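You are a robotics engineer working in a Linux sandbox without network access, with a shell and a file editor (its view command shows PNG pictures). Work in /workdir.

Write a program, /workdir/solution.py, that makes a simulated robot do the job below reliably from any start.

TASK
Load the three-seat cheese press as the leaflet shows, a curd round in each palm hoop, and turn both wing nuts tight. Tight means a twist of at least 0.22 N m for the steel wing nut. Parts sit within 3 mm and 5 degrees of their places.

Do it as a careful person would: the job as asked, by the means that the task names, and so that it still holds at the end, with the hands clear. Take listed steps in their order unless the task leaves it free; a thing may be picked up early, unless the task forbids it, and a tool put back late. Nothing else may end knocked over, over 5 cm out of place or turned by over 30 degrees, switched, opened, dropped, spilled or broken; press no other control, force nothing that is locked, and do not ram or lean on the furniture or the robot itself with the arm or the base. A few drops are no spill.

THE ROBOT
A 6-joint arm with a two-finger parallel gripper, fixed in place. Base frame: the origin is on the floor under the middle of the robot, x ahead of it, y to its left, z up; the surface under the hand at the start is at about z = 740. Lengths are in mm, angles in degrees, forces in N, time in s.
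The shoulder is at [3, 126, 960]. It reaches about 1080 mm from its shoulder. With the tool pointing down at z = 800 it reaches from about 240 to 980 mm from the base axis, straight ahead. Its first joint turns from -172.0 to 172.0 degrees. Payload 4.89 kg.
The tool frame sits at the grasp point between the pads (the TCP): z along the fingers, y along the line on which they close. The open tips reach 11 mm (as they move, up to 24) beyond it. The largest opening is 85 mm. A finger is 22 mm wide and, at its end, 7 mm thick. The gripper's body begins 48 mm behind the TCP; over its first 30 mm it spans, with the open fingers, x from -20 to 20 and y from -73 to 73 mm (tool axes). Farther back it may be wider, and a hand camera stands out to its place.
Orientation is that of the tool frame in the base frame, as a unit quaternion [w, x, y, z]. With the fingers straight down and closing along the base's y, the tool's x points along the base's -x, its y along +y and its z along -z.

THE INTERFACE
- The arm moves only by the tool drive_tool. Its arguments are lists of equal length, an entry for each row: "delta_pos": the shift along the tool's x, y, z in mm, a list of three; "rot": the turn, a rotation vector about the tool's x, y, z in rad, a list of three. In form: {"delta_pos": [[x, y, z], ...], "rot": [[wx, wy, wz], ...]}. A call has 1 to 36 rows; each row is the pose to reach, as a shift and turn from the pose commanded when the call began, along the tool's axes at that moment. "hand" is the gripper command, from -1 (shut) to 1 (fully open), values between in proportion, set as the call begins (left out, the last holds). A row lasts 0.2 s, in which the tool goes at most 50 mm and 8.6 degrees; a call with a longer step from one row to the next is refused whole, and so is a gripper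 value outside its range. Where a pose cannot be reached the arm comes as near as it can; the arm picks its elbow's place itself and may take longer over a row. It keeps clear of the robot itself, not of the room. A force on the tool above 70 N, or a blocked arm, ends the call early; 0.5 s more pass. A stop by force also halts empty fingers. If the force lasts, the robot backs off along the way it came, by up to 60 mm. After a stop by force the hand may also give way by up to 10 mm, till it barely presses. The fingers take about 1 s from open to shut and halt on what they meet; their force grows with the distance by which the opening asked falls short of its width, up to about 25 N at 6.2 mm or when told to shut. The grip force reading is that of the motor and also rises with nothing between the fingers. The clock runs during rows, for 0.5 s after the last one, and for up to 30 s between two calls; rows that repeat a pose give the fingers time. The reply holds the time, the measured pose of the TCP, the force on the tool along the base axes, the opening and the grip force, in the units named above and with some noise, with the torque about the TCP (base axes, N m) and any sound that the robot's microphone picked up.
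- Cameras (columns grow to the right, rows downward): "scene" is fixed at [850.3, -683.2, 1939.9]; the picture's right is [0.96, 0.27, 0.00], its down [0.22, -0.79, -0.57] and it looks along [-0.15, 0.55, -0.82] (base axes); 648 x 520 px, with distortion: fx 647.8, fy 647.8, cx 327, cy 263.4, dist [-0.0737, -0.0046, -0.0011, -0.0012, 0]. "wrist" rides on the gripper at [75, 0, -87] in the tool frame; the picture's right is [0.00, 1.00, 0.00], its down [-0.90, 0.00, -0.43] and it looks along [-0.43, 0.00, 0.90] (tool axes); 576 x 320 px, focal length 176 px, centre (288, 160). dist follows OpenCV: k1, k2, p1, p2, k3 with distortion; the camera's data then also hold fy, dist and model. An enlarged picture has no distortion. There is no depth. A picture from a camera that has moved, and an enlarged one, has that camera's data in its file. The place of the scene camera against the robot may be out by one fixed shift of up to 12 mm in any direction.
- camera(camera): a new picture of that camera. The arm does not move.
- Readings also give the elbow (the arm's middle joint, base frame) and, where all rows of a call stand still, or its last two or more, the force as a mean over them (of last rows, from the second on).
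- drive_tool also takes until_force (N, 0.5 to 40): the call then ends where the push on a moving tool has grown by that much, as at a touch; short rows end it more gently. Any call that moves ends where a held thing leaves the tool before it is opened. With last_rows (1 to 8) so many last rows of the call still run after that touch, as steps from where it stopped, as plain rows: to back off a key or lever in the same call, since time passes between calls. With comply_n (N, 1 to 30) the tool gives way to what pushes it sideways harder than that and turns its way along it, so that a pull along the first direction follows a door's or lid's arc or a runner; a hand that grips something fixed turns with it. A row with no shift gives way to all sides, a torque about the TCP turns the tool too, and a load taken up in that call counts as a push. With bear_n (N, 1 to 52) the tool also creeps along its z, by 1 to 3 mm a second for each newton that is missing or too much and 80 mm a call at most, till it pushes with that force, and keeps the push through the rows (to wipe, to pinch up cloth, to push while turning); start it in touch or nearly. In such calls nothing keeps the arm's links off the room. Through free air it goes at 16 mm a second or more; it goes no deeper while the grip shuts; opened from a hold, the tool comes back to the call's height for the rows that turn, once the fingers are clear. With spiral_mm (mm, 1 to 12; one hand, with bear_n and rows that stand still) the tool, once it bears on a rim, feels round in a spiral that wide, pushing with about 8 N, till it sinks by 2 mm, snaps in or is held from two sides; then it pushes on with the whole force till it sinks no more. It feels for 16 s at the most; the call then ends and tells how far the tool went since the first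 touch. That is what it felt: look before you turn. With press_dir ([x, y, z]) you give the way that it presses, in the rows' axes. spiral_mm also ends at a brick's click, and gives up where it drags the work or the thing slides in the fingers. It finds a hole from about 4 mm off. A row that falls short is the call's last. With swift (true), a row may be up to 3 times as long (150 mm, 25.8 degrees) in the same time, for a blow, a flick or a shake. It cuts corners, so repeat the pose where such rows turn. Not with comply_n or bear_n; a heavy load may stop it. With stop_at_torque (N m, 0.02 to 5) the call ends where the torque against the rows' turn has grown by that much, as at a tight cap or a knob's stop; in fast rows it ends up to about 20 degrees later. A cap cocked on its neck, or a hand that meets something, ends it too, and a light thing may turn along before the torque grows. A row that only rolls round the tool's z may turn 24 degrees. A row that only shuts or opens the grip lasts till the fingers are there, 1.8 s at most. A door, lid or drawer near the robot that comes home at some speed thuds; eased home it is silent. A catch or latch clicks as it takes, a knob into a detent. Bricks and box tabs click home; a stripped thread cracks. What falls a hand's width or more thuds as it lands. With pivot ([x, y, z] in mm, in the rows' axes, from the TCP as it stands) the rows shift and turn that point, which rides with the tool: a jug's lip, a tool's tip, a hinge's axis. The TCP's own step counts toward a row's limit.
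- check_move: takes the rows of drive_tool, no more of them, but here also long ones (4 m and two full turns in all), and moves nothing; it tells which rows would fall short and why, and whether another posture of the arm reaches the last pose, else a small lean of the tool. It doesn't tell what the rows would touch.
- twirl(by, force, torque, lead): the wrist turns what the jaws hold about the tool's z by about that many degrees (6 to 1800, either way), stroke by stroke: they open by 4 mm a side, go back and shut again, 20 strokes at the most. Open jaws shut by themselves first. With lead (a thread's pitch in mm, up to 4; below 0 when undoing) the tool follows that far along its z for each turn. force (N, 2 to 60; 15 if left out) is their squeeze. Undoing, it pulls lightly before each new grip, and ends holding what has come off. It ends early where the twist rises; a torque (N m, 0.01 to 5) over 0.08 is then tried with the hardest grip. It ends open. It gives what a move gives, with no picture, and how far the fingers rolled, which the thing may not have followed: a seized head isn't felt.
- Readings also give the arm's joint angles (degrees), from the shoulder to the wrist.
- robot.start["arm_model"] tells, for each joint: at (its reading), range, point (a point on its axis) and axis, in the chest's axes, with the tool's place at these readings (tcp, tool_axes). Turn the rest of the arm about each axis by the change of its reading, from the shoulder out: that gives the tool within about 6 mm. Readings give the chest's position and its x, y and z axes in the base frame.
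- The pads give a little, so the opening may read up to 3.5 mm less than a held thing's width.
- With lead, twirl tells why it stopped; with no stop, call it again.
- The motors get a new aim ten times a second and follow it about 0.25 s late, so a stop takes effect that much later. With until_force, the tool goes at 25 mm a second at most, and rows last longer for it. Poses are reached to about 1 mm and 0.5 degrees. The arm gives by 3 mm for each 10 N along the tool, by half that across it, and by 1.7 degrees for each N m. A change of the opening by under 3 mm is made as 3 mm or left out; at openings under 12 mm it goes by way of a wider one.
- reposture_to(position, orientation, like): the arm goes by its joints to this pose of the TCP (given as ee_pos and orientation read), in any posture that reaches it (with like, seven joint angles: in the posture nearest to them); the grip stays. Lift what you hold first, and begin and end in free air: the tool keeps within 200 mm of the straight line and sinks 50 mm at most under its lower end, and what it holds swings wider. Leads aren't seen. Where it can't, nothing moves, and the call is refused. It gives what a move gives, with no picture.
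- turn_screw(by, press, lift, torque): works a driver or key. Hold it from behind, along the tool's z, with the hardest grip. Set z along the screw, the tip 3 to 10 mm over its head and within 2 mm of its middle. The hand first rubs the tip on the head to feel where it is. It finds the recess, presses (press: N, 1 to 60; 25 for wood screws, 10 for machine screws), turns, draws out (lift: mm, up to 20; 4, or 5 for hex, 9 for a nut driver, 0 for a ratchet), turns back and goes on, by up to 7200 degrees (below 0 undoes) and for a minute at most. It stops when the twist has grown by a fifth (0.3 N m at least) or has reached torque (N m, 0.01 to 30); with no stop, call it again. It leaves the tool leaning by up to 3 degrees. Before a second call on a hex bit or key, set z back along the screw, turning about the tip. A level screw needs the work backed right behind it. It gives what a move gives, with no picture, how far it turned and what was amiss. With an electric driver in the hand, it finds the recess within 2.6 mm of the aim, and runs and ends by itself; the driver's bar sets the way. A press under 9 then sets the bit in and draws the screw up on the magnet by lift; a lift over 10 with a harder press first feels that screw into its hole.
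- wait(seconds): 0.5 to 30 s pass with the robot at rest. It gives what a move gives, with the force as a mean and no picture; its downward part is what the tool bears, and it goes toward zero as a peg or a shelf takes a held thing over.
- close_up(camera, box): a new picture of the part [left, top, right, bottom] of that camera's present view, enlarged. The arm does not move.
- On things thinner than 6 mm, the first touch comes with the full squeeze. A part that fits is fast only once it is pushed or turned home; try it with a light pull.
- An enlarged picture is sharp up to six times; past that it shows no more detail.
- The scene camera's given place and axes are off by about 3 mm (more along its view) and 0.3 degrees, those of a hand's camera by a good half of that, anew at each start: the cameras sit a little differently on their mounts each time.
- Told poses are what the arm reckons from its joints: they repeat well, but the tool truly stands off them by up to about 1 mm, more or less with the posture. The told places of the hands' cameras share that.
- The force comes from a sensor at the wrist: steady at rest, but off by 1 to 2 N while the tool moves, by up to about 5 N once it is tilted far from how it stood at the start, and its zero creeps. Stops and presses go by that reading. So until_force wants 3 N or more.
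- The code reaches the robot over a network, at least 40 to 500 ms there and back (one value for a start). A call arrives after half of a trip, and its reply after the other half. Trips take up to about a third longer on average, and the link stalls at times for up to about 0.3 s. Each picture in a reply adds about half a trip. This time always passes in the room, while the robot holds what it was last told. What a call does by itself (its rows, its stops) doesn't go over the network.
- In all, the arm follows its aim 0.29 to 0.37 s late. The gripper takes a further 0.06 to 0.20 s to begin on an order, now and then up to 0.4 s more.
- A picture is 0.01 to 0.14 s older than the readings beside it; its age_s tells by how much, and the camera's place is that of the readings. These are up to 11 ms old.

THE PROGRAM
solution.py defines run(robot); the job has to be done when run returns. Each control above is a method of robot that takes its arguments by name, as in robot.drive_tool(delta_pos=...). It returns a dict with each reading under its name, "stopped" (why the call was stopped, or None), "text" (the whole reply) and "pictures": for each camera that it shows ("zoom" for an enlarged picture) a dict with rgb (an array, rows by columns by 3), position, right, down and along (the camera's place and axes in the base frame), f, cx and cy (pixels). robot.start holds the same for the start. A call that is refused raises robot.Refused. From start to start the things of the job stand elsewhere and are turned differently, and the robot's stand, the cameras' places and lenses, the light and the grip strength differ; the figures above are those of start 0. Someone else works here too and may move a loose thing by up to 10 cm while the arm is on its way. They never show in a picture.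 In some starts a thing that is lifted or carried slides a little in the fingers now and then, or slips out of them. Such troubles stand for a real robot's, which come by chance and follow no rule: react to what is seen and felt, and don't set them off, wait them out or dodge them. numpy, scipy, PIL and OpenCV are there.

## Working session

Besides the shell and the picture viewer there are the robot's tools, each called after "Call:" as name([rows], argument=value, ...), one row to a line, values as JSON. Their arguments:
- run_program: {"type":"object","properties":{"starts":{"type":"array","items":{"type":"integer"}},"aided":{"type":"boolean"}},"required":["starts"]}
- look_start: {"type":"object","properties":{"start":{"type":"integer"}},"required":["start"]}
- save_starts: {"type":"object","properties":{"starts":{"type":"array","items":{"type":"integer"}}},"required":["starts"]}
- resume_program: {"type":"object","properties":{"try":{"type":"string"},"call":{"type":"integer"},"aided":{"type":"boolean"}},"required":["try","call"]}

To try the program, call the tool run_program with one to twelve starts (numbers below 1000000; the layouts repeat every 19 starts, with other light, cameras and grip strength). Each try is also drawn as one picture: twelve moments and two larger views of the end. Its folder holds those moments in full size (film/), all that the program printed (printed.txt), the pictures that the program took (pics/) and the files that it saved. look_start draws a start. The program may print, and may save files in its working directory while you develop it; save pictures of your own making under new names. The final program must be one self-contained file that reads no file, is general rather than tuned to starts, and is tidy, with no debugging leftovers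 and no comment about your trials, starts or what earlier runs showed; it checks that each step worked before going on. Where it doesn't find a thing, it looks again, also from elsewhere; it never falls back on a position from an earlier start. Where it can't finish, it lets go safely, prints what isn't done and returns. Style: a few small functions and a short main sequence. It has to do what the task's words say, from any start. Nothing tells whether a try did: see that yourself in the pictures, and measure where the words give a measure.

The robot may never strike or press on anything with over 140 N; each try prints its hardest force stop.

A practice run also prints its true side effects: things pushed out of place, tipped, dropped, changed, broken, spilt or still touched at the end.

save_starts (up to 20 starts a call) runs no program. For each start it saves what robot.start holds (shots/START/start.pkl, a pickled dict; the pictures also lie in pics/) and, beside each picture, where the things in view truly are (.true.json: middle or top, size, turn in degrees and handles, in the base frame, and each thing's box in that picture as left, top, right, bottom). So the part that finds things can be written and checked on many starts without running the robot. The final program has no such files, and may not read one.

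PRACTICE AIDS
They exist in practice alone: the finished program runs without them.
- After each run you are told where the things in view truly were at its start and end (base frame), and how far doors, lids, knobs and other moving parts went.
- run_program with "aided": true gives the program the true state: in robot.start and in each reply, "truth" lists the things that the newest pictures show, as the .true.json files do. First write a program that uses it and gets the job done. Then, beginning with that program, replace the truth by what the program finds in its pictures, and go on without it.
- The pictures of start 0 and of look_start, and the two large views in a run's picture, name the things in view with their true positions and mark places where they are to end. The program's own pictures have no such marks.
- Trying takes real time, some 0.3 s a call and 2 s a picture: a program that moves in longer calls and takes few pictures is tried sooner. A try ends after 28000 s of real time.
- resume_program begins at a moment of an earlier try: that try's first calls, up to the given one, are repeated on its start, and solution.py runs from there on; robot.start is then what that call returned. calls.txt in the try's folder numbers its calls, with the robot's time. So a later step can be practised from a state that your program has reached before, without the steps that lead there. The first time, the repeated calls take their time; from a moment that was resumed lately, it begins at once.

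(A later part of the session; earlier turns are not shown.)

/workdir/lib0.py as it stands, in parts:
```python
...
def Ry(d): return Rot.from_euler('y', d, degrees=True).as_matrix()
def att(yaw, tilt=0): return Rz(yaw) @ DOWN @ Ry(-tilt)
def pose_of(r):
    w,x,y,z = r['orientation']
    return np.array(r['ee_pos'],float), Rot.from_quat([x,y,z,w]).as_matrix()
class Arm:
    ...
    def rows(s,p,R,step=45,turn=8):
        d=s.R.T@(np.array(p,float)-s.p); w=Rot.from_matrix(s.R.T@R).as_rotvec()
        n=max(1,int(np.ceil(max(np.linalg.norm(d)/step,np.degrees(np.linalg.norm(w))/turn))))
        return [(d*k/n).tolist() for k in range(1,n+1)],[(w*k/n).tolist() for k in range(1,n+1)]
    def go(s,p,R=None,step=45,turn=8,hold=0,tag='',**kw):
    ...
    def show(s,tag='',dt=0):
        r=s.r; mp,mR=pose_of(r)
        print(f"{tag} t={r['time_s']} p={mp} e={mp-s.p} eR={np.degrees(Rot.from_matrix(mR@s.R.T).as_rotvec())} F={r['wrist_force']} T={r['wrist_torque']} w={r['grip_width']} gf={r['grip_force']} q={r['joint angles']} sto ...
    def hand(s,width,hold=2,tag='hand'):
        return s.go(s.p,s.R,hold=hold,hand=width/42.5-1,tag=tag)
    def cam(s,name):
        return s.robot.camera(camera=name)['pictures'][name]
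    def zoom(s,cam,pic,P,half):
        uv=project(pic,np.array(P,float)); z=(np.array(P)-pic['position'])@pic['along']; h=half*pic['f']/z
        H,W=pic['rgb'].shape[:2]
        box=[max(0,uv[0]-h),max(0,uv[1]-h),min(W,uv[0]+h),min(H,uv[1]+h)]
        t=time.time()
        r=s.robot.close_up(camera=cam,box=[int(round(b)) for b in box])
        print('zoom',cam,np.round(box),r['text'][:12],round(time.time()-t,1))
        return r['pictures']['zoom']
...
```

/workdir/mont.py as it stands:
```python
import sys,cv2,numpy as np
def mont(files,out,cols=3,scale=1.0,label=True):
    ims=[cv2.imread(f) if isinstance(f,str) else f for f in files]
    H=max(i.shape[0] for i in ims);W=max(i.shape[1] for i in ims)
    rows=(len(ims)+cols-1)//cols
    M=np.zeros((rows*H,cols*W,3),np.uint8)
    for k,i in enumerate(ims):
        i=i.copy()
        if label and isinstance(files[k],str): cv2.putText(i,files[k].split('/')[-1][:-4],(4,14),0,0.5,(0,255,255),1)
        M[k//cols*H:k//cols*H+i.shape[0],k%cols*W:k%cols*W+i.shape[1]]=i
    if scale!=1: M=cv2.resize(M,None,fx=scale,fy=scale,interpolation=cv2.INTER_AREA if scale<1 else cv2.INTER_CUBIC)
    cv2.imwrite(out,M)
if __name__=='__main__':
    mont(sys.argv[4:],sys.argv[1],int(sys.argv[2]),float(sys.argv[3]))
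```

View /workdir/tmp/a.png

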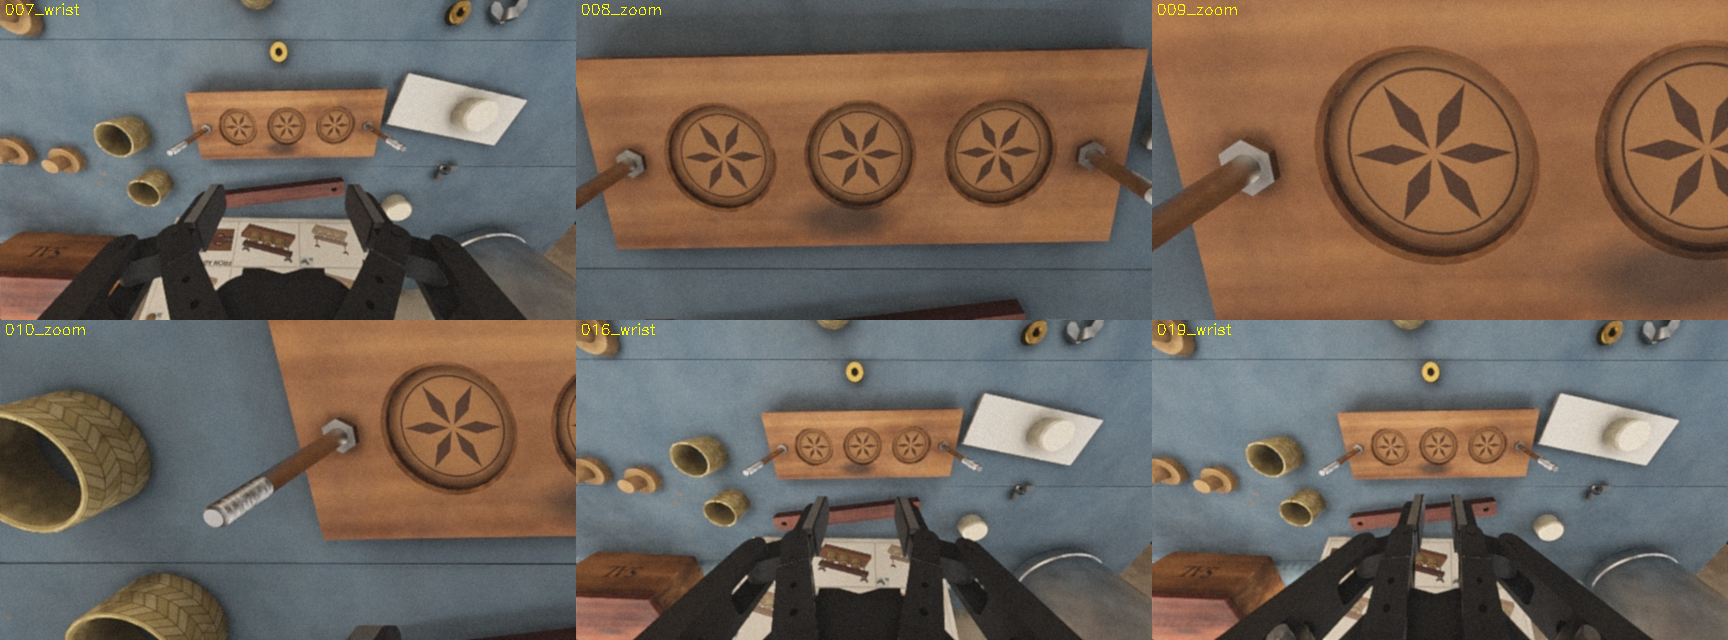

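View /workdir/tmp/b.png

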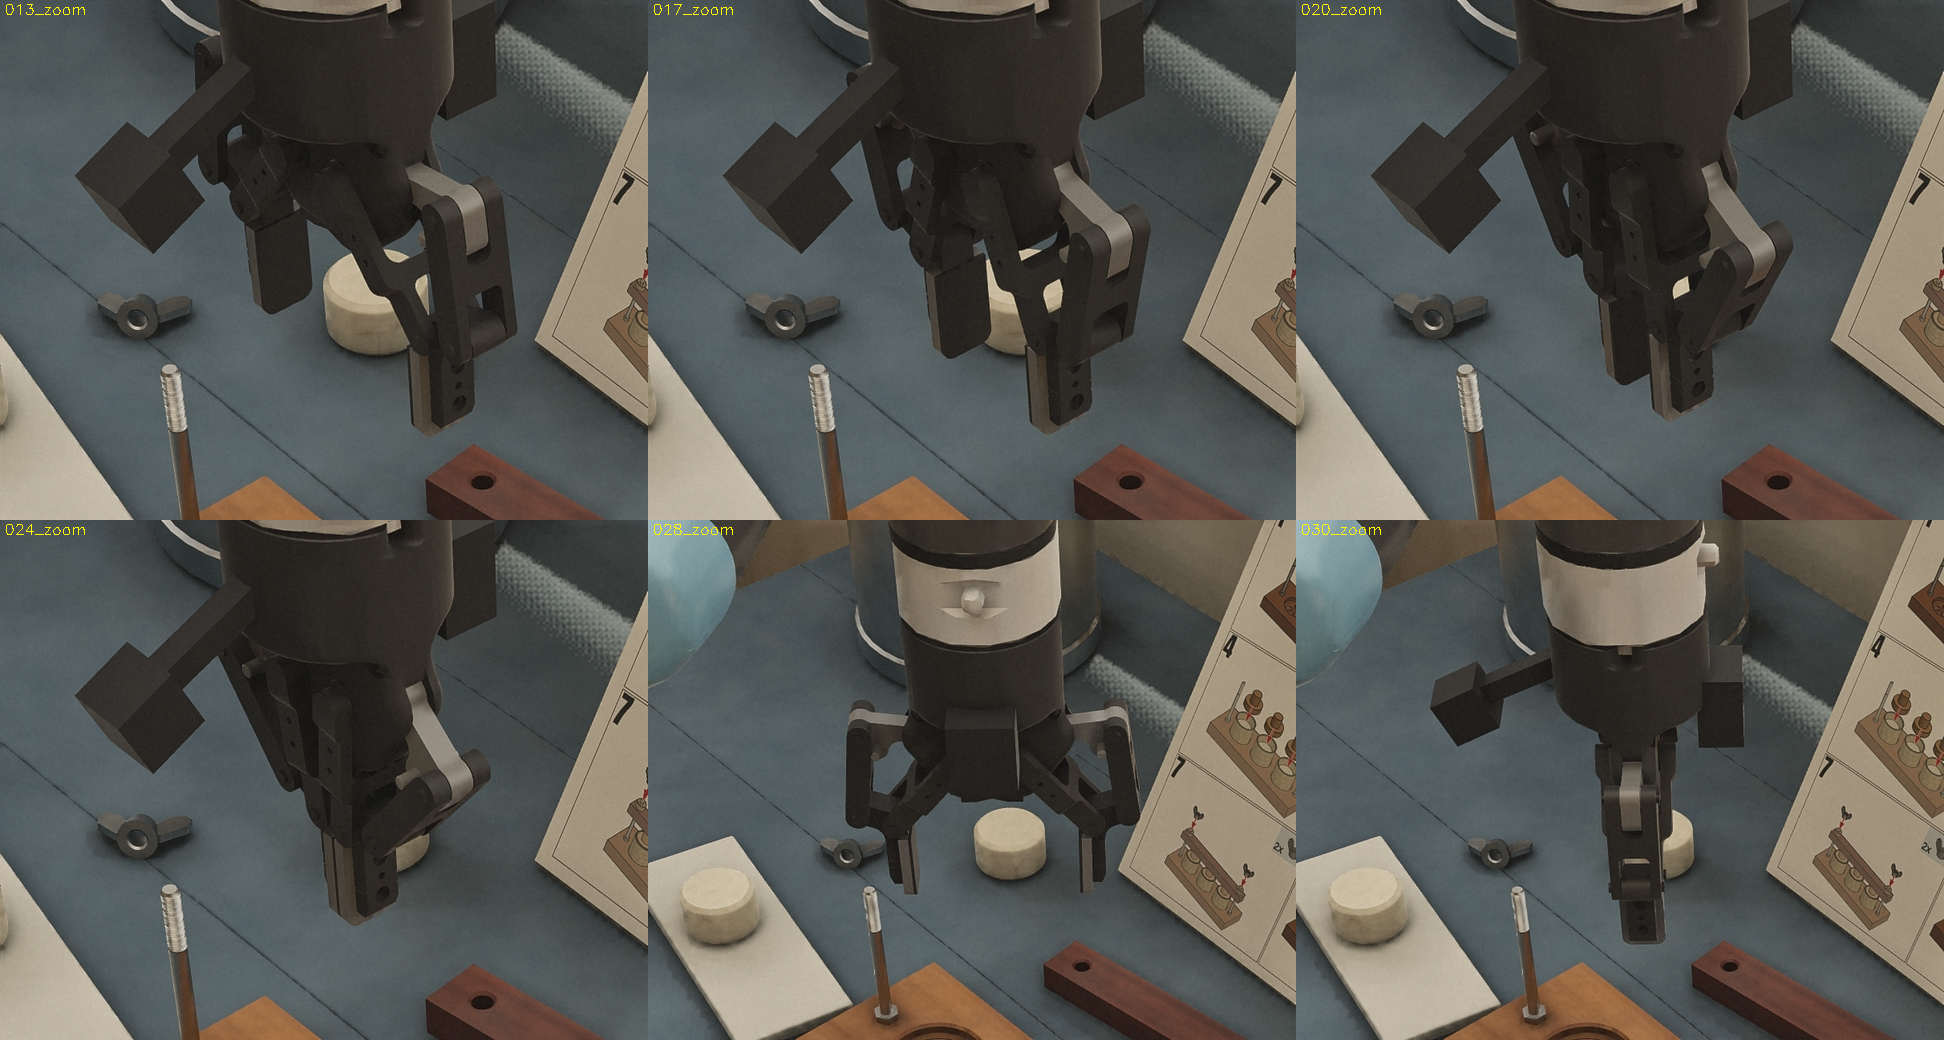

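```bash
cd /workdir && cat > e2.py <<'EOF'
def run(robot):
    a=Arm(robot); sc=robot.start['pictures']['scene']
    data=[]
    a.go([450,0,950],att(0))
    for yaw in (0,90,180):
        a.go(a.p,att(yaw)) if yaw!=180 else a.go(a.p,att(170))
        for x,leans in ((260,(-10,-20,-30)),(290,(0,-10,-15,-20)),(310,(0,-5,-10,-15)),(330,(0,-5,-10)),(350,(0,-5)),(370,(0,))):
            out=[]
            for l in leans:
              for z in (765,900):
                R=Ry(-l)@a.R
                d,w=a.rows([x,0,z],R,400,90)
                out.append((l,z,robot.check_move(delta_pos=d,rot=w)['text'][:16]))
            print('yaw',yaw,'x',x,out)
    a.go(a.p,att(0))
    a.go([450,-160,900])
    for wd in (85,60,50,30,10):
        a.hand(wd,hold=4)
        a.go([450,-160,772])
        a.go([450,-160,742],step=2,until_force=3,tag=f'touch{wd}')
        a.r=robot.wait(seconds=0.5); a.show('rest')
        a.go([450,-160,780],att(0))
    a.hand(85)
    a.go([450,-160,930])
    for name,P,half,h in (('bed',[514,-328,770],85,905),('hoop',[532,-604,770],40,830),('fol',[361,-699,760],35,820),('curd',[493,-30,770],35,825),('collar',[407,-340,748],20,800),('nut',[608,-16,748],28,800),('beam',[643,-240,760],25,810)):
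        for yaw in (50,-40,-130,-200):
            if name=='collar' and yaw in(-130,-200): continue
            if name=='nut': yaw+=15
            a.go([a.p[0],a.p[1],930]);
            a.go([a.p[0],a.p[1],930],att(-40));
            a.go([P[0],P[1],930],att(yaw)); a.go([P[0],P[1],h],tag=name)
            w=a.cam('wrist'); z=a.zoom('wrist',w,P,half)
            data.append((name,yaw,z,pose_of(a.r)))
        data.append((name,'scene',a.zoom('scene',sc,P,half*1.3),None))
    pickle.dump(data,open('geo.pkl','wb'))
EOF
cat lib0.py e2.py > solution.py
```

```text
(no output)
```

Call:
run_program(starts=[7])

```text
start 7: the program ran to its end; ended at 333 s after 298 calls; force stops 1, the hardest at 70 N; side effects: none; picture: runs/005_start7/film.png
truly, at the start (base frame, mm): three-seat press bed middle [514.0, -328.0, 805.0], turned -89.0 degrees; plaited palm hoop middle [325.0, -369.0, 762.0], turned 128.0 degrees; fresh curd round middle [493.0, -30.0, 765.0], turned -149.0 degrees; beech follower middle [361.0, -699.0, 758.0], turned 66.0 degrees; plaited palm hoop middle [636.0, -592.0, 762.0], turned 151.0 degrees; fresh curd round middle [691.0, -95.0, 755.0], turned -6.0 degrees; beech follower middle [565.0, -832.0, 758.0], turned -178.0 degrees; plaited palm hoop middle [532.0, -604.0, 762.0], turned 146.0 degrees; fresh curd round middle [293.0, -42.0, 755.0], turned -94.0 degrees; beech follower middle [583.0, -746.0, 758.0], turned -137.0 degrees; dark press beam middle [660.0, -363.0, 750.0], turned -82.0 degrees; brass collar middle [407.0, -340.0, 746.0], turned 80.0 degrees; brass collar middle [360.0, -94.0, 746.0], turned 161.0 degrees; steel wing nut middle [357.0, -28.0, 747.0], turned -82.0 degrees; steel wing nut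 middle [608.0, -16.0, 747.0], turned 135.0 degrees; press leaflet middle [829.0, -370.0, 873.0], turned -91.0 degrees
truly, at the end (base frame, mm): three-seat press bed middle [515.0, -329.0, 805.0], turned -89.0 degrees; plaited palm hoop middle [325.0, -369.0, 762.0], turned 128.0 degrees; fresh curd round middle [494.0, -30.0, 765.0], turned -148.0 degrees; beech follower middle [361.0, -699.0, 758.0], turned 66.0 degrees; plaited palm hoop middle [636.0, -592.0, 762.0], turned 151.0 degrees; fresh curd round middle [691.0, -95.0, 755.0], turned -6.0 degrees; beech follower middle [565.0, -832.0, 758.0], turned -178.0 degrees; plaited palm hoop middle [534.0, -547.0, 762.0], turned 146.0 degrees; fresh curd round middle [293.0, -42.0, 755.0], turned -94.0 degrees; beech follower middle [583.0, -746.0, 758.0], turned -137.0 degrees; dark press beam middle [660.0, -363.0, 750.0], turned -82.0 degrees; brass collar middle [407.0, -340.0, 746.0], turned 80.0 degrees; brass collar middle [360.0, -94.0, 746.0], turned 161.0 degrees; steel wing nut middle [357.0, -28.0, 747.0], turned -82.0 degrees; steel wing nut middle [608.0, -16.0, 747.0], turned 135.0 degrees; press leaflet middle [829.0, -370.0, 873.0], turned -91.0 degrees
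1, 116.8, 89.5, -86.3] stop=None pics=[] real=1.3
 t=309.4 p=[ 650.8 -235.   927.7] e=[ 7.8  5.  -2.3] eR=[ 0.58 -0.09  1.97] F=[-0.8, -0.7, 0.4] T=[0.1, -0.11, -0.02] w=85.3 gf=0.0 q=[-34.1, 24.0, 0.0, 93.0, 116.7, 89.5, 3.9] stop=None pics=[] real=2.5
 t=310.4 p=[ 650.8 -235.   927.6] e=[ 7.8  5.  -2.4] eR=[ 0.58 -0.09  2.08] F=[-1.0, -0.3, 0.4] T=[0.04, -0.12, -0.01] w=85.3 gf=0.0 q=[-34.1, 24.0, 0.0, 93.0, 116.7, 89.4, 3.8] stop=None pics=[] real=0.8
beam t=311.9 p=[ 651.3 -234.2  807.9] e=[ 8.3  5.8 -2.1] eR=[0.62 0.02 2.08] F=[-0.4, -0.6, 0.0] T=[0.07, -0.05, -0.01] w=85.3 gf=0.1 q=[-34.0, 33.3, 0.0, 99.2, 132.1, 89.5, 3.9] stop=None pics=[] real=1.6
zoom wrist [248. 140. 305. 197.] 5.61 times;  0.6
 t=314.0 p=[ 650.8 -235.1  927.8] e=[ 7.8  4.9 -2.2] eR=[ 0.58 -0.09  2.08] F=[-0.1, -0.9, 0.0] T=[0.12, -0.01, -0.01] w=85.3 gf=0.0 q=[-34.1, 24.0, 0.0, 93.0, 116.7, 89.4, 3.8] stop=None pics=[] real=1.3
 t=315.1 p=[ 650.8 -235.1  927.6] e=[ 7.8  4.9 -2.4] eR=[ 0.58 -0.09  2.08] F=[0.4, -1.4, -0.2] T=[0.19, 0.06, -0.01] w=85.3 gf=0.0 q=[-34.1, 24.0, 0.0, 93.0, 116.7, 89.4, 3.8] stop=None pics=[] real=0.8
 t=318.3 p=[ 650.8 -234.8  927.5] e=[ 7.8  5.2 -2.5] eR=[ 0.51 -0.27  2.1 ] F=[0.1, -0.9, -0.5] T=[0.13, 0.03, -0.04] w=85.3 gf=0.0 q=[-34.1, 23.9, 0.0, 93.2, 117.0, 89.4, 93.8] stop=None pics=[] real=2.4
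beam t=319.8 p=[ 651.4 -233.9  808.1] e=[ 8.4  6.1 -1.9] eR=[ 0.56 -0.12  2.21] F=[-0.7, -0.4, 0.6] T=[0.06, -0.1, 0.02] w=85.3 gf=0.0 q=[-34.0, 33.2, 0.0, 99.3, 132.5, 89.5, 93.9] stop=None pics=[] real=1.0
zoom wrist [258. 153. 313. 208.] 5.82 times;  0.7
 t=322.0 p=[ 650.5 -235.   927.6] e=[ 7.5  5.  -2.4] eR=[ 0.46 -0.17  2.21] F=[-0.3, -0.5, -0.3] T=[0.07, -0.02, -0.02] w=85.3 gf=0.2 q=[-34.1, 23.9, 0.0, 93.2, 117.0, 89.4, 93.8] stop=None pics=[] real=1.0
 t=325.2 p=[ 650.6 -234.8  927.4] e=[ 7.6  5.2 -2.6] eR=[0.4 0.1 2.3] F=[0.0, -1.2, 0.0] T=[0.17, 0.02, 0.0] w=85.3 gf=0.0 q=[-34.0, 24.0, 0.0, 93.0, 116.8, 89.6, 3.7] stop=None pics=[] real=2.2
 t=330.3 p=[ 650.9 -234.9  927.4] e=[ 7.9  5.1 -2.6] eR=[ 0.45 -0.08  2.39] F=[-0.4, -0.6, 0.0] T=[0.07, -0.04, -0.01] w=85.3 gf=0.1 q=[-34.0, 24.0, 0.0, 93.0, 116.8, 89.7, 163.7] stop=None pics=[] real=3.6
beam t=331.8 p=[ 650.5 -234.3  807.4] e=[ 7.5  5.7 -2.6] eR=[0.47 0.03 2.51] F=[0.0, -1.3, 0.6] T=[0.18, 0.01, 0.0] w=85.3 gf=0.1 q=[-33.9, 33.3, 0.0, 99.3, 132.3, 89.7, 163.6] stop=None pics=[] real=1.2
zoom wrist [269. 148. 325. 204.] 5.71 times;  0.7
zoom scene [289. 167. 320. 198.] 15.05 times; 1.0
```

```bash
cd /workdir; R=$(ls -d runs/* | tail -1); ls $R; grep -E "^(yaw|touch|rest|bed|hoop)" $R/printed.txt | cut -c1-400
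```

```text
calls.txt
film
film.png
geo.pkl
pics
printed.txt
solution.py
yaw 0 x 260 [(-10, 765, 'would fall short'), (-10, 900, 'every row is in '), (-20, 765, 'every row is in '), (-20, 900, 'every row is in '), (-30, 765, 'every row is in '), (-30, 900, 'every row is in ')]
yaw 0 x 290 [(0, 765, 'would fall short'), (0, 900, 'every row is in '), (-10, 765, 'every row is in '), (-10, 900, 'every row is in '), (-15, 765, 'every row is in '), (-15, 900, 'every row is in '), (-20, 765, 'every row is in '), (-20, 900, 'every row is in ')]
yaw 0 x 310 [(0, 765, 'would fall short'), (0, 900, 'every row is in '), (-5, 765, 'would fall short'), (-5, 900, 'every row is in '), (-10, 765, 'every row is in '), (-10, 900, 'every row is in '), (-15, 765, 'every row is in '), (-15, 900, 'every row is in ')]
yaw 0 x 330 [(0, 765, 'would fall short'), (0, 900, 'every row is in '), (-5, 765, 'every row is in '), (-5, 900, 'every row is in '), (-10, 765, 'every row is in '), (-10, 900, 'every row is in ')]
yaw 0 x 350 [(0, 765, 'every row is in '), (0, 900, 'every row is in '), (-5, 765, 'every row is in '), (-5, 900, 'every row is in ')]
yaw 0 x 370 [(0, 765, 'every row is in '), (0, 900, 'every row is in ')]
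yaw 90 x 260 [(-10, 765, 'would fall short'), (-10, 900, 'every row is in '), (-20, 765, 'every row is in '), (-20, 900, 'every row is in '), (-30, 765, 'every row is in '), (-30, 900, 'every row is in ')]
yaw 90 x 290 [(0, 765, 'would fall short'), (0, 900, 'every row is in '), (-10, 765, 'every row is in '), (-10, 900, 'every row is in '), (-15, 765, 'every row is in '), (-15, 900, 'every row is in '), (-20, 765, 'every row is in '), (-20, 900, 'every row is in ')]
yaw 90 x 310 [(0, 765, 'would fall short'), (0, 900, 'every row is in '), (-5, 765, 'would fall short'), (-5, 900, 'every row is in '), (-10, 765, 'every row is in '), (-10, 900, 'every row is in '), (-15, 765, 'every row is in '), (-15, 900, 'every row is in ')]
yaw 90 x 330 [(0, 765, 'would fall short'), (0, 900, 'every row is in '), (-5, 765, 'every row is in '), (-5, 900, 'every row is in '), (-10, 765, 'every row is in '), (-10, 900, 'every row is in ')]
yaw 90 x 350 [(0, 765, 'every row is in '), (0, 900, 'every row is in '), (-5, 765, 'every row is in '), (-5, 900, 'every row is in ')]
yaw 90 x 370 [(0, 765, 'every row is in '), (0, 900, 'every row is in ')]
yaw 180 x 260 [(-10, 765, 'would fall short'), (-10, 900, 'would fall short'), (-20, 765, 'would fall short'), (-20, 900, 'would fall short'), (-30, 765, 'every row is in '), (-30, 900, 'every row is in ')]
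yaw 180 x 290 [(0, 765, 'would fall short'), (0, 900, 'would fall short'), (-10, 765, 'would fall short'), (-10, 900, 'would fall short'), (-15, 765, 'would fall short'), (-15, 900, 'would fall short'), (-20, 765, 'every row is in '), (-20, 900, 'every row is in ')]
yaw 180 x 310 [(0, 765, 'would fall short'), (0, 900, 'would fall short'), (-5, 765, 'would fall short'), (-5, 900, 'would fall short'), (-10, 765, 'would fall short'), (-10, 900, 'would fall short'), (-15, 765, 'would fall short'), (-15, 900, 'every row is in ')]
yaw 180 x 330 [(0, 765, 'would fall short'), (0, 900, 'would fall short'), (-5, 765, 'would fall short'), (-5, 900, 'would fall short'), (-10, 765, 'would fall short'), (-10, 900, 'would fall short')]
yaw 180 x 350 [(0, 765, 'would fall short'), (0, 900, 'would fall short'), (-5, 765, 'would fall short'), (-5, 900, 'would fall short')]
yaw 180 x 370 [(0, 765, 'would fall short'), (0, 900, 'would fall short')]
touch85 t=46.5 p=[ 410.  -154.3  751.2] e=[-40.    5.7   9.2] eR=[ -0.23   0.   -14.25] F=[0.4, -0.3, 0.5] T=[0.09, 0.03, 0.0] w=85.3 gf=0.7 q=[-44.1, 18.1, 0.0, 143.1, 161.3, 90.2, -29.8] stop=stopped in row 13: the force on the tool changed by as much as was asked; the commanded pose now lies on the row's line, as far along as the tool got pics=[] real=2.4
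rest t=47.7 p=[ 410.  -154.3  751.2] e=[0. 0. 0.] eR=[0. 0. 0.] F=[-0.4, -0.6, 0.6] T=[0.12, -0.04, 0.01] w=85.3 gf=0.0 q=[-44.1, 18.1, 0.0, 143.1, 161.3, 90.2, -29.8] stop=None pics=[] real=0.0
touch60 t=53.8 p=[ 451.7 -165.2  784.3] e=[ 1.7 -5.2 42.3] eR=[-2.98 -0.69 -1.26] F=[-2.3, 0.5, 3.8] T=[-0.06, -0.04, -0.06] w=60.9 gf=0.8 q=[-40.1, 15.6, 0.0, 136.9, 154.9, 91.9, -38.9] stop=stopped in row 2: the force on the tool changed by as much as was asked; the commanded pose now lies on the row's line, as far along as the tool got pics=[] real=1.3
rest t=55.1 p=[ 451.7 -165.3  784.4] e=[ 0.  -0.1  0.1] eR=[ 0.11 -0.    0.  ] F=[-2.4, 0.7, 3.2] T=[-0.1, -0.07, -0.06] w=60.9 gf=0.4 q=[-40.2, 15.6, 0.0, 136.8, 154.8, 91.8, -39.0] stop=None pics=[] real=0.0
touch50 t=61.3 p=[ 451.6 -166.8  787.1] e=[ 1.6 -6.8 45.1] eR=[-2.75 -1.15 -0.46] F=[-2.5, 0.2, 3.9] T=[-0.04, -0.02, -0.04] w=50.0 gf=0.4 q=[-40.5, 15.2, 0.0, 136.9, 154.7, 91.5, -40.1] stop=stopped in row 2: the force on the tool changed by as much as was asked; the commanded pose now lies on the row's line, as far along as the tool got pics=[] real=1.3
rest t=62.5 p=[ 451.6 -166.8  787.2] e=[0.  0.  0.1] eR=[ 0.11 -0.    0.  ] F=[-2.2, -0.1, 3.5] T=[0.01, 0.01, -0.04] w=50.0 gf=0.1 q=[-40.6, 15.1, 0.0, 136.8, 154.5, 91.4, -40.1] stop=None pics=[] real=0.0
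touch30 t=69.2 p=[ 452.1 -167.2  790.2] e=[ 2.1 -7.2 48.2] eR=[-2.86 -1.03 -0.46] F=[-2.9, 0.7, 4.5] T=[-0.05, -0.12, -0.03] w=30.9 gf=0.4 q=[-40.6, 14.7, 0.0, 136.6, 153.9, 91.4, -40.2] stop=stopped in row 3: the force on the tool changed by as much as was asked; the commanded pose now lies on the row's line, as far along as the tool got pics=[] real=1.5
rest t=70.5 p=[ 452.1 -167.2  790.2] e=[0. 0. 0.] eR=[ 0.11 -0.    0.  ] F=[-2.6, 0.6, 4.0] T=[-0.02, -0.07, -0.02] w=30.9 gf=0.0 q=[-40.6, 14.7, 0.0, 136.6, 153.8, 91.4, -40.2] stop=None pics=[] real=0.0
touch10 t=74.9 p=[ 452.2 -167.3  790.3] e=[ 2.2 -7.3 48.3] eR=[-2.86 -1.16 -0.58] F=[-0.5, -1.6, -0.8] T=[0.14, -0.06, -0.01] w=25.8 gf=0.4 q=[-40.0, 14.7, 0.0, 137.8, 157.2, 92.4, -39.5] stop=stopped in row 3: the force on the tool changed by as much as was asked; the commanded pose now lies on the row's line, as far along as the tool got pics=[] real=1.5
rest t=76.1 p=[ 452.5 -167.2  790.3] e=[0.3 0.1 0. ] eR=[-0.    0.    0.11] F=[-1.4, 0.6, 5.2] T=[-0.03, -0.02, 0.0] w=25.5 gf=0.3 q=[-40.0, 14.7, 0.0, 137.8, 157.2, 92.3, -39.6] stop=None pics=[] real=0.0
bed t=89.3 p=[ 514.3 -328.2  902.5] e=[ 0.3 -0.2 -2.5] eR=[ 0.42  0.19 -0.1 ] F=[-0.3, -0.2, 0.2] T=[0.02, -0.04, 0.01] w=85.3 gf=0.1 q=[-49.7, 16.8, 0.0, 107.7, 124.0, 89.9, -99.6] stop=None pics=[] real=1.2
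bed t=96.7 p=[ 514.3 -328.4  902.5] e=[ 0.3 -0.4 -2.5] eR=[ 0.36 -0.01  0.38] F=[-0.1, 0.0, -0.4] T=[0.0, -0.01, 0.01] w=85.3 gf=0.0 q=[-49.8, 16.7, 0.0, 107.8, 124.2, 89.8, -10.1] stop=None pics=[] real=0.8
bed t=103.8 p=[ 514.5 -328.2  902.7] e=[ 0.5 -0.2 -2.3] eR=[ 0.26 -0.01  0.31] F=[0.0, -1.1, -0.5] T=[0.15, 0.02, 0.01] w=85.3 gf=0.0 q=[-49.7, 16.7, 0.0, 107.8, 124.3, 89.8, 80.0] stop=None pics=[] real=1.1
bed t=114.9 p=[ 514.5 -327.8  902.9] e=[ 0.5  0.2 -2.1] eR=[0.36 0.05 0.19] F=[-0.2, -0.3, 0.0] T=[0.04, -0.03, 0.01] w=85.3 gf=0.1 q=[-49.7, 16.7, 0.0, 107.7, 124.1, 89.9, 150.1] stop=None pics=[] real=0.8
hoop t=126.7 p=[ 533.2 -603.6  825.9] e=[ 1.2  0.4 -4.1] eR=[0.42 0.19 0.16] F=[-0.2, -0.8, 0.3] T=[0.11, -0.02, 0.0] w=85.3 gf=0.0 q=[-62.0, 46.8, 0.0, 70.9, 117.3, 89.9, -112.2] stop=None pics=[] real=1.2
hoop t=134.7 p=[ 533.2 -603.2  825.6] e=[ 1.2  0.8 -4.4] eR=[0.25 0.03 0.12] F=[-0.6, -0.5, 0.6] T=[0.08, -0.08, 0.01] w=85.3 gf=0.1 q=[-62.0, 46.8, 0.0, 71.1, 117.5, 89.9, -22.1] stop=None pics=[] real=1.1
hoop t=142.7 p=[ 533.6 -603.2  825.7] e=[ 1.6  0.8 -4.3] eR=[ 0.46 -0.17  0.16] F=[-0.4, -0.5, -0.1] T=[0.07, -0.05, 0.0] w=85.3 gf=0.0 q=[-62.0, 46.8, 0.0, 71.0, 117.3, 89.6, 67.8] stop=None pics=[] real=1.0
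hoop t=154.8 p=[ 532.9 -603.   825.4] e=[ 0.9  1.  -4.6] eR=[ 0.45 -0.08 -0.04] F=[-0.6, -0.5, 0.3] T=[0.08, -0.08, 0.0] w=85.3 gf=0.1 q=[-62.1, 46.8, 0.0, 71.1, 117.4, 89.7, 137.9] stop=None pics=[] real=1.4
```

```bash
cd /workdir && R=runs/005_start7; grep -vE "^(yaw|zoom)" $R/printed.txt | cut -c1-420 | sed -n 1,16p; python3 - <<'EOF'
import pickle,cv2,numpy as np
from mont import mont
D=pickle.load(open('runs/005_start7/geo.pkl','rb'))
ims=[d[2]['rgb'][:,:,::-1] for d in D if d[1]!='scene']
mont(ims,'tmp/a.png',4,0.85)
mont([d[2]['rgb'][:,:,::-1] for d in D if d[1]=='scene'],'tmp/b.png',4,0.75)
EOF
```

```text
 t=2.8 p=[450.    0.4 949.9] e=[ 0.   0.4 -0.1] eR=[-0.11  0.    0.  ] F=[0.2, -0.2, 0.1] T=[0.02, 0.02, 0.01] w=85.3 gf=0.0 q=[-20.0, -10.7, 0.0, 129.0, 118.3, 90.1, -20.0] stop=None pics=[] real=1.9
 t=3.8 p=[450.1  -0.  950.1] e=[ 0.1 -0.   0.1] eR=[0. 0. 0.] F=[-0.1, -0.3, 0.3] T=[0.04, -0.03, 0.01] w=85.3 gf=0.1 q=[-20.1, -10.7, 0.0, 129.0, 118.3, 90.0, -20.1] stop=None pics=[] real=0.8
 t=14.8 p=[450.2  -0.  950. ] e=[ 0.2 -0.   0. ] eR=[0.   0.16 0.16] F=[-0.4, -0.9, -0.2] T=[0.13, -0.05, 0.0] w=85.3 gf=0.0 q=[-20.1, -10.6, 0.0, 128.9, 118.2, 90.0, -110.1] stop=None pics=[] real=2.1
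 t=25.3 p=[451.    1.1 949.8] e=[ 1.   1.1 -0.2] eR=[ -0.23   0.02 -14.49] F=[0.3, -0.5, 0.2] T=[0.07, 0.05, 0.0] w=85.3 gf=0.0 q=[-19.8, -10.5, 0.0, 128.8, 118.2, 90.2, -175.2] stop=None pics=[] real=1.9
 t=38.2 p=[450.7   1.1 949.8] e=[ 0.7  1.1 -0.2] eR=[ -0.34   0.   -14.59] F=[-0.3, -0.7, -0.5] T=[0.08, -0.05, 0.01] w=85.3 gf=0.1 q=[-19.7, -10.5, 0.0, 128.8, 118.3, 90.3, -5.1] stop=None pics=[] real=3.5
 t=39.9 p=[ 410.8 -153.8  900.8] e=[-39.2   6.2   0.8] eR=[ -0.11   0.11 -14.36] F=[0.0, 0.1, 0.2] T=[-0.02, 0.02, -0.02] w=85.3 gf=0.0 q=[-44.1, -7.0, 0.0, 134.6, 127.5, 90.1, -29.7] stop=None pics=[] real=1.5
hand t=41.8 p=[ 410.8 -153.7  900.8] e=[-39.2   6.3   0.8] eR=[ -0.23   0.   -14.25] F=[-0.3, 0.3, 0.7] T=[-0.05, -0.02, -0.02] w=85.3 gf=0.0 q=[-43.9, -7.0, 0.0, 134.6, 127.7, 90.3, -29.6] stop=None pics=[] real=1.4
 t=43.2 p=[ 410.2 -154.2  772.6] e=[-39.8   5.8   0.6] eR=[ -0.23   0.11 -14.36] F=[-0.5, -0.6, 0.6] T=[0.09, -0.07, 0.01] w=85.3 gf=0.0 q=[-44.1, 13.6, 0.0, 142.5, 156.1, 90.3, -29.7] stop=None pics=[] real=1.1
touch85 t=46.5 p=[ 410.  -154.3  751.2] e=[-40.    5.7   9.2] eR=[ -0.23   0.   -14.25] F=[0.4, -0.3, 0.5] T=[0.09, 0.03, 0.0] w=85.3 gf=0.7 q=[-44.1, 18.1, 0.0, 143.1, 161.3, 90.2, -29.8] stop=stopped in row 13: the force on the tool changed by as much as was asked; the commanded pose now lies on the row's line, as far along as the tool got pics=[] real=2.4
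rest t=47.7 p=[ 410.  -154.3  751.2] e=[0. 0. 0.] eR=[0. 0. 0.] F=[-0.4, -0.6, 0.6] T=[0.12, -0.04, 0.01] w=85.3 gf=0.0 q=[-44.1, 18.1, 0.0, 143.1, 161.3, 90.2, -29.8] stop=None pics=[] real=0.0
 t=49.1 p=[ 450.5 -160.1  780.5] e=[ 0.5 -0.1  0.5] eR=[-0.11  0.   -0.34] F=[-0.1, -0.1, 0.0] T=[0.0, -0.01, -0.01] w=85.3 gf=0.0 q=[-40.7, 15.9, 0.0, 136.1, 152.0, 90.1, -40.4] stop=None pics=[] real=1.3
hand t=51.6 p=[ 450.9 -162.7  785.6] e=[ 0.9 -2.7  5.6] eR=[-1.15 -0.34 -0.46] F=[-0.9, -4.6, 11.1] T=[-0.46, -0.08, -0.08] w=61.5 gf=5.5 q=[-40.6, 15.2, 0.0, 136.3, 152.5, 90.7, -40.0] stop=None pics=[] real=2.7
 t=52.6 p=[ 451.1 -165.   783.6] e=[ 1.1 -5.  11.6] eR=[-2.41 -0.69 -0.92] F=[-5.6, -8.2, 27.5] T=[-1.03, -0.28, -0.22] w=63.2 gf=11.2 q=[-40.4, 15.7, 0.0, 136.7, 154.5, 91.4, -39.5] stop=None pics=[] real=1.6
touch60 t=53.8 p=[ 451.7 -165.2  784.3] e=[ 1.7 -5.2 42.3] eR=[-2.98 -0.69 -1.26] F=[-2.3, 0.5, 3.8] T=[-0.06, -0.04, -0.06] w=60.9 gf=0.8 q=[-40.1, 15.6, 0.0, 136.9, 154.9, 91.9, -38.9] stop=stopped in row 2: the force on the tool changed by as much as was asked; the commanded pose now lies on the row's line, as far along as the tool got pics=[] real=1.3
rest t=55.1 p=[ 451.7 -165.3  784.4] e=[ 0.  -0.1  0.1] eR=[ 0.11 -0.    0.  ] F=[-2.4, 0.7, 3.2] T=[-0.1, -0.07, -0.06] w=60.9 gf=0.4 q=[-40.2, 15.6, 0.0, 136.8, 154.8, 91.8, -39.0] stop=None pics=[] real=0.0
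 t=56.2 p=[ 450.7 -162.7  785.9] e=[ 0.7 -2.7  5.9] eR=[-0.92 -0.57  0.11] F=[-1.0, -4.5, 14.6] T=[-0.49, -0.14, -0.08] w=61.5 gf=5.5 q=[-40.9, 15.1, 0.0, 136.4, 152.5, 90.3, -41.0] stop=None pics=[] real=1.1
```

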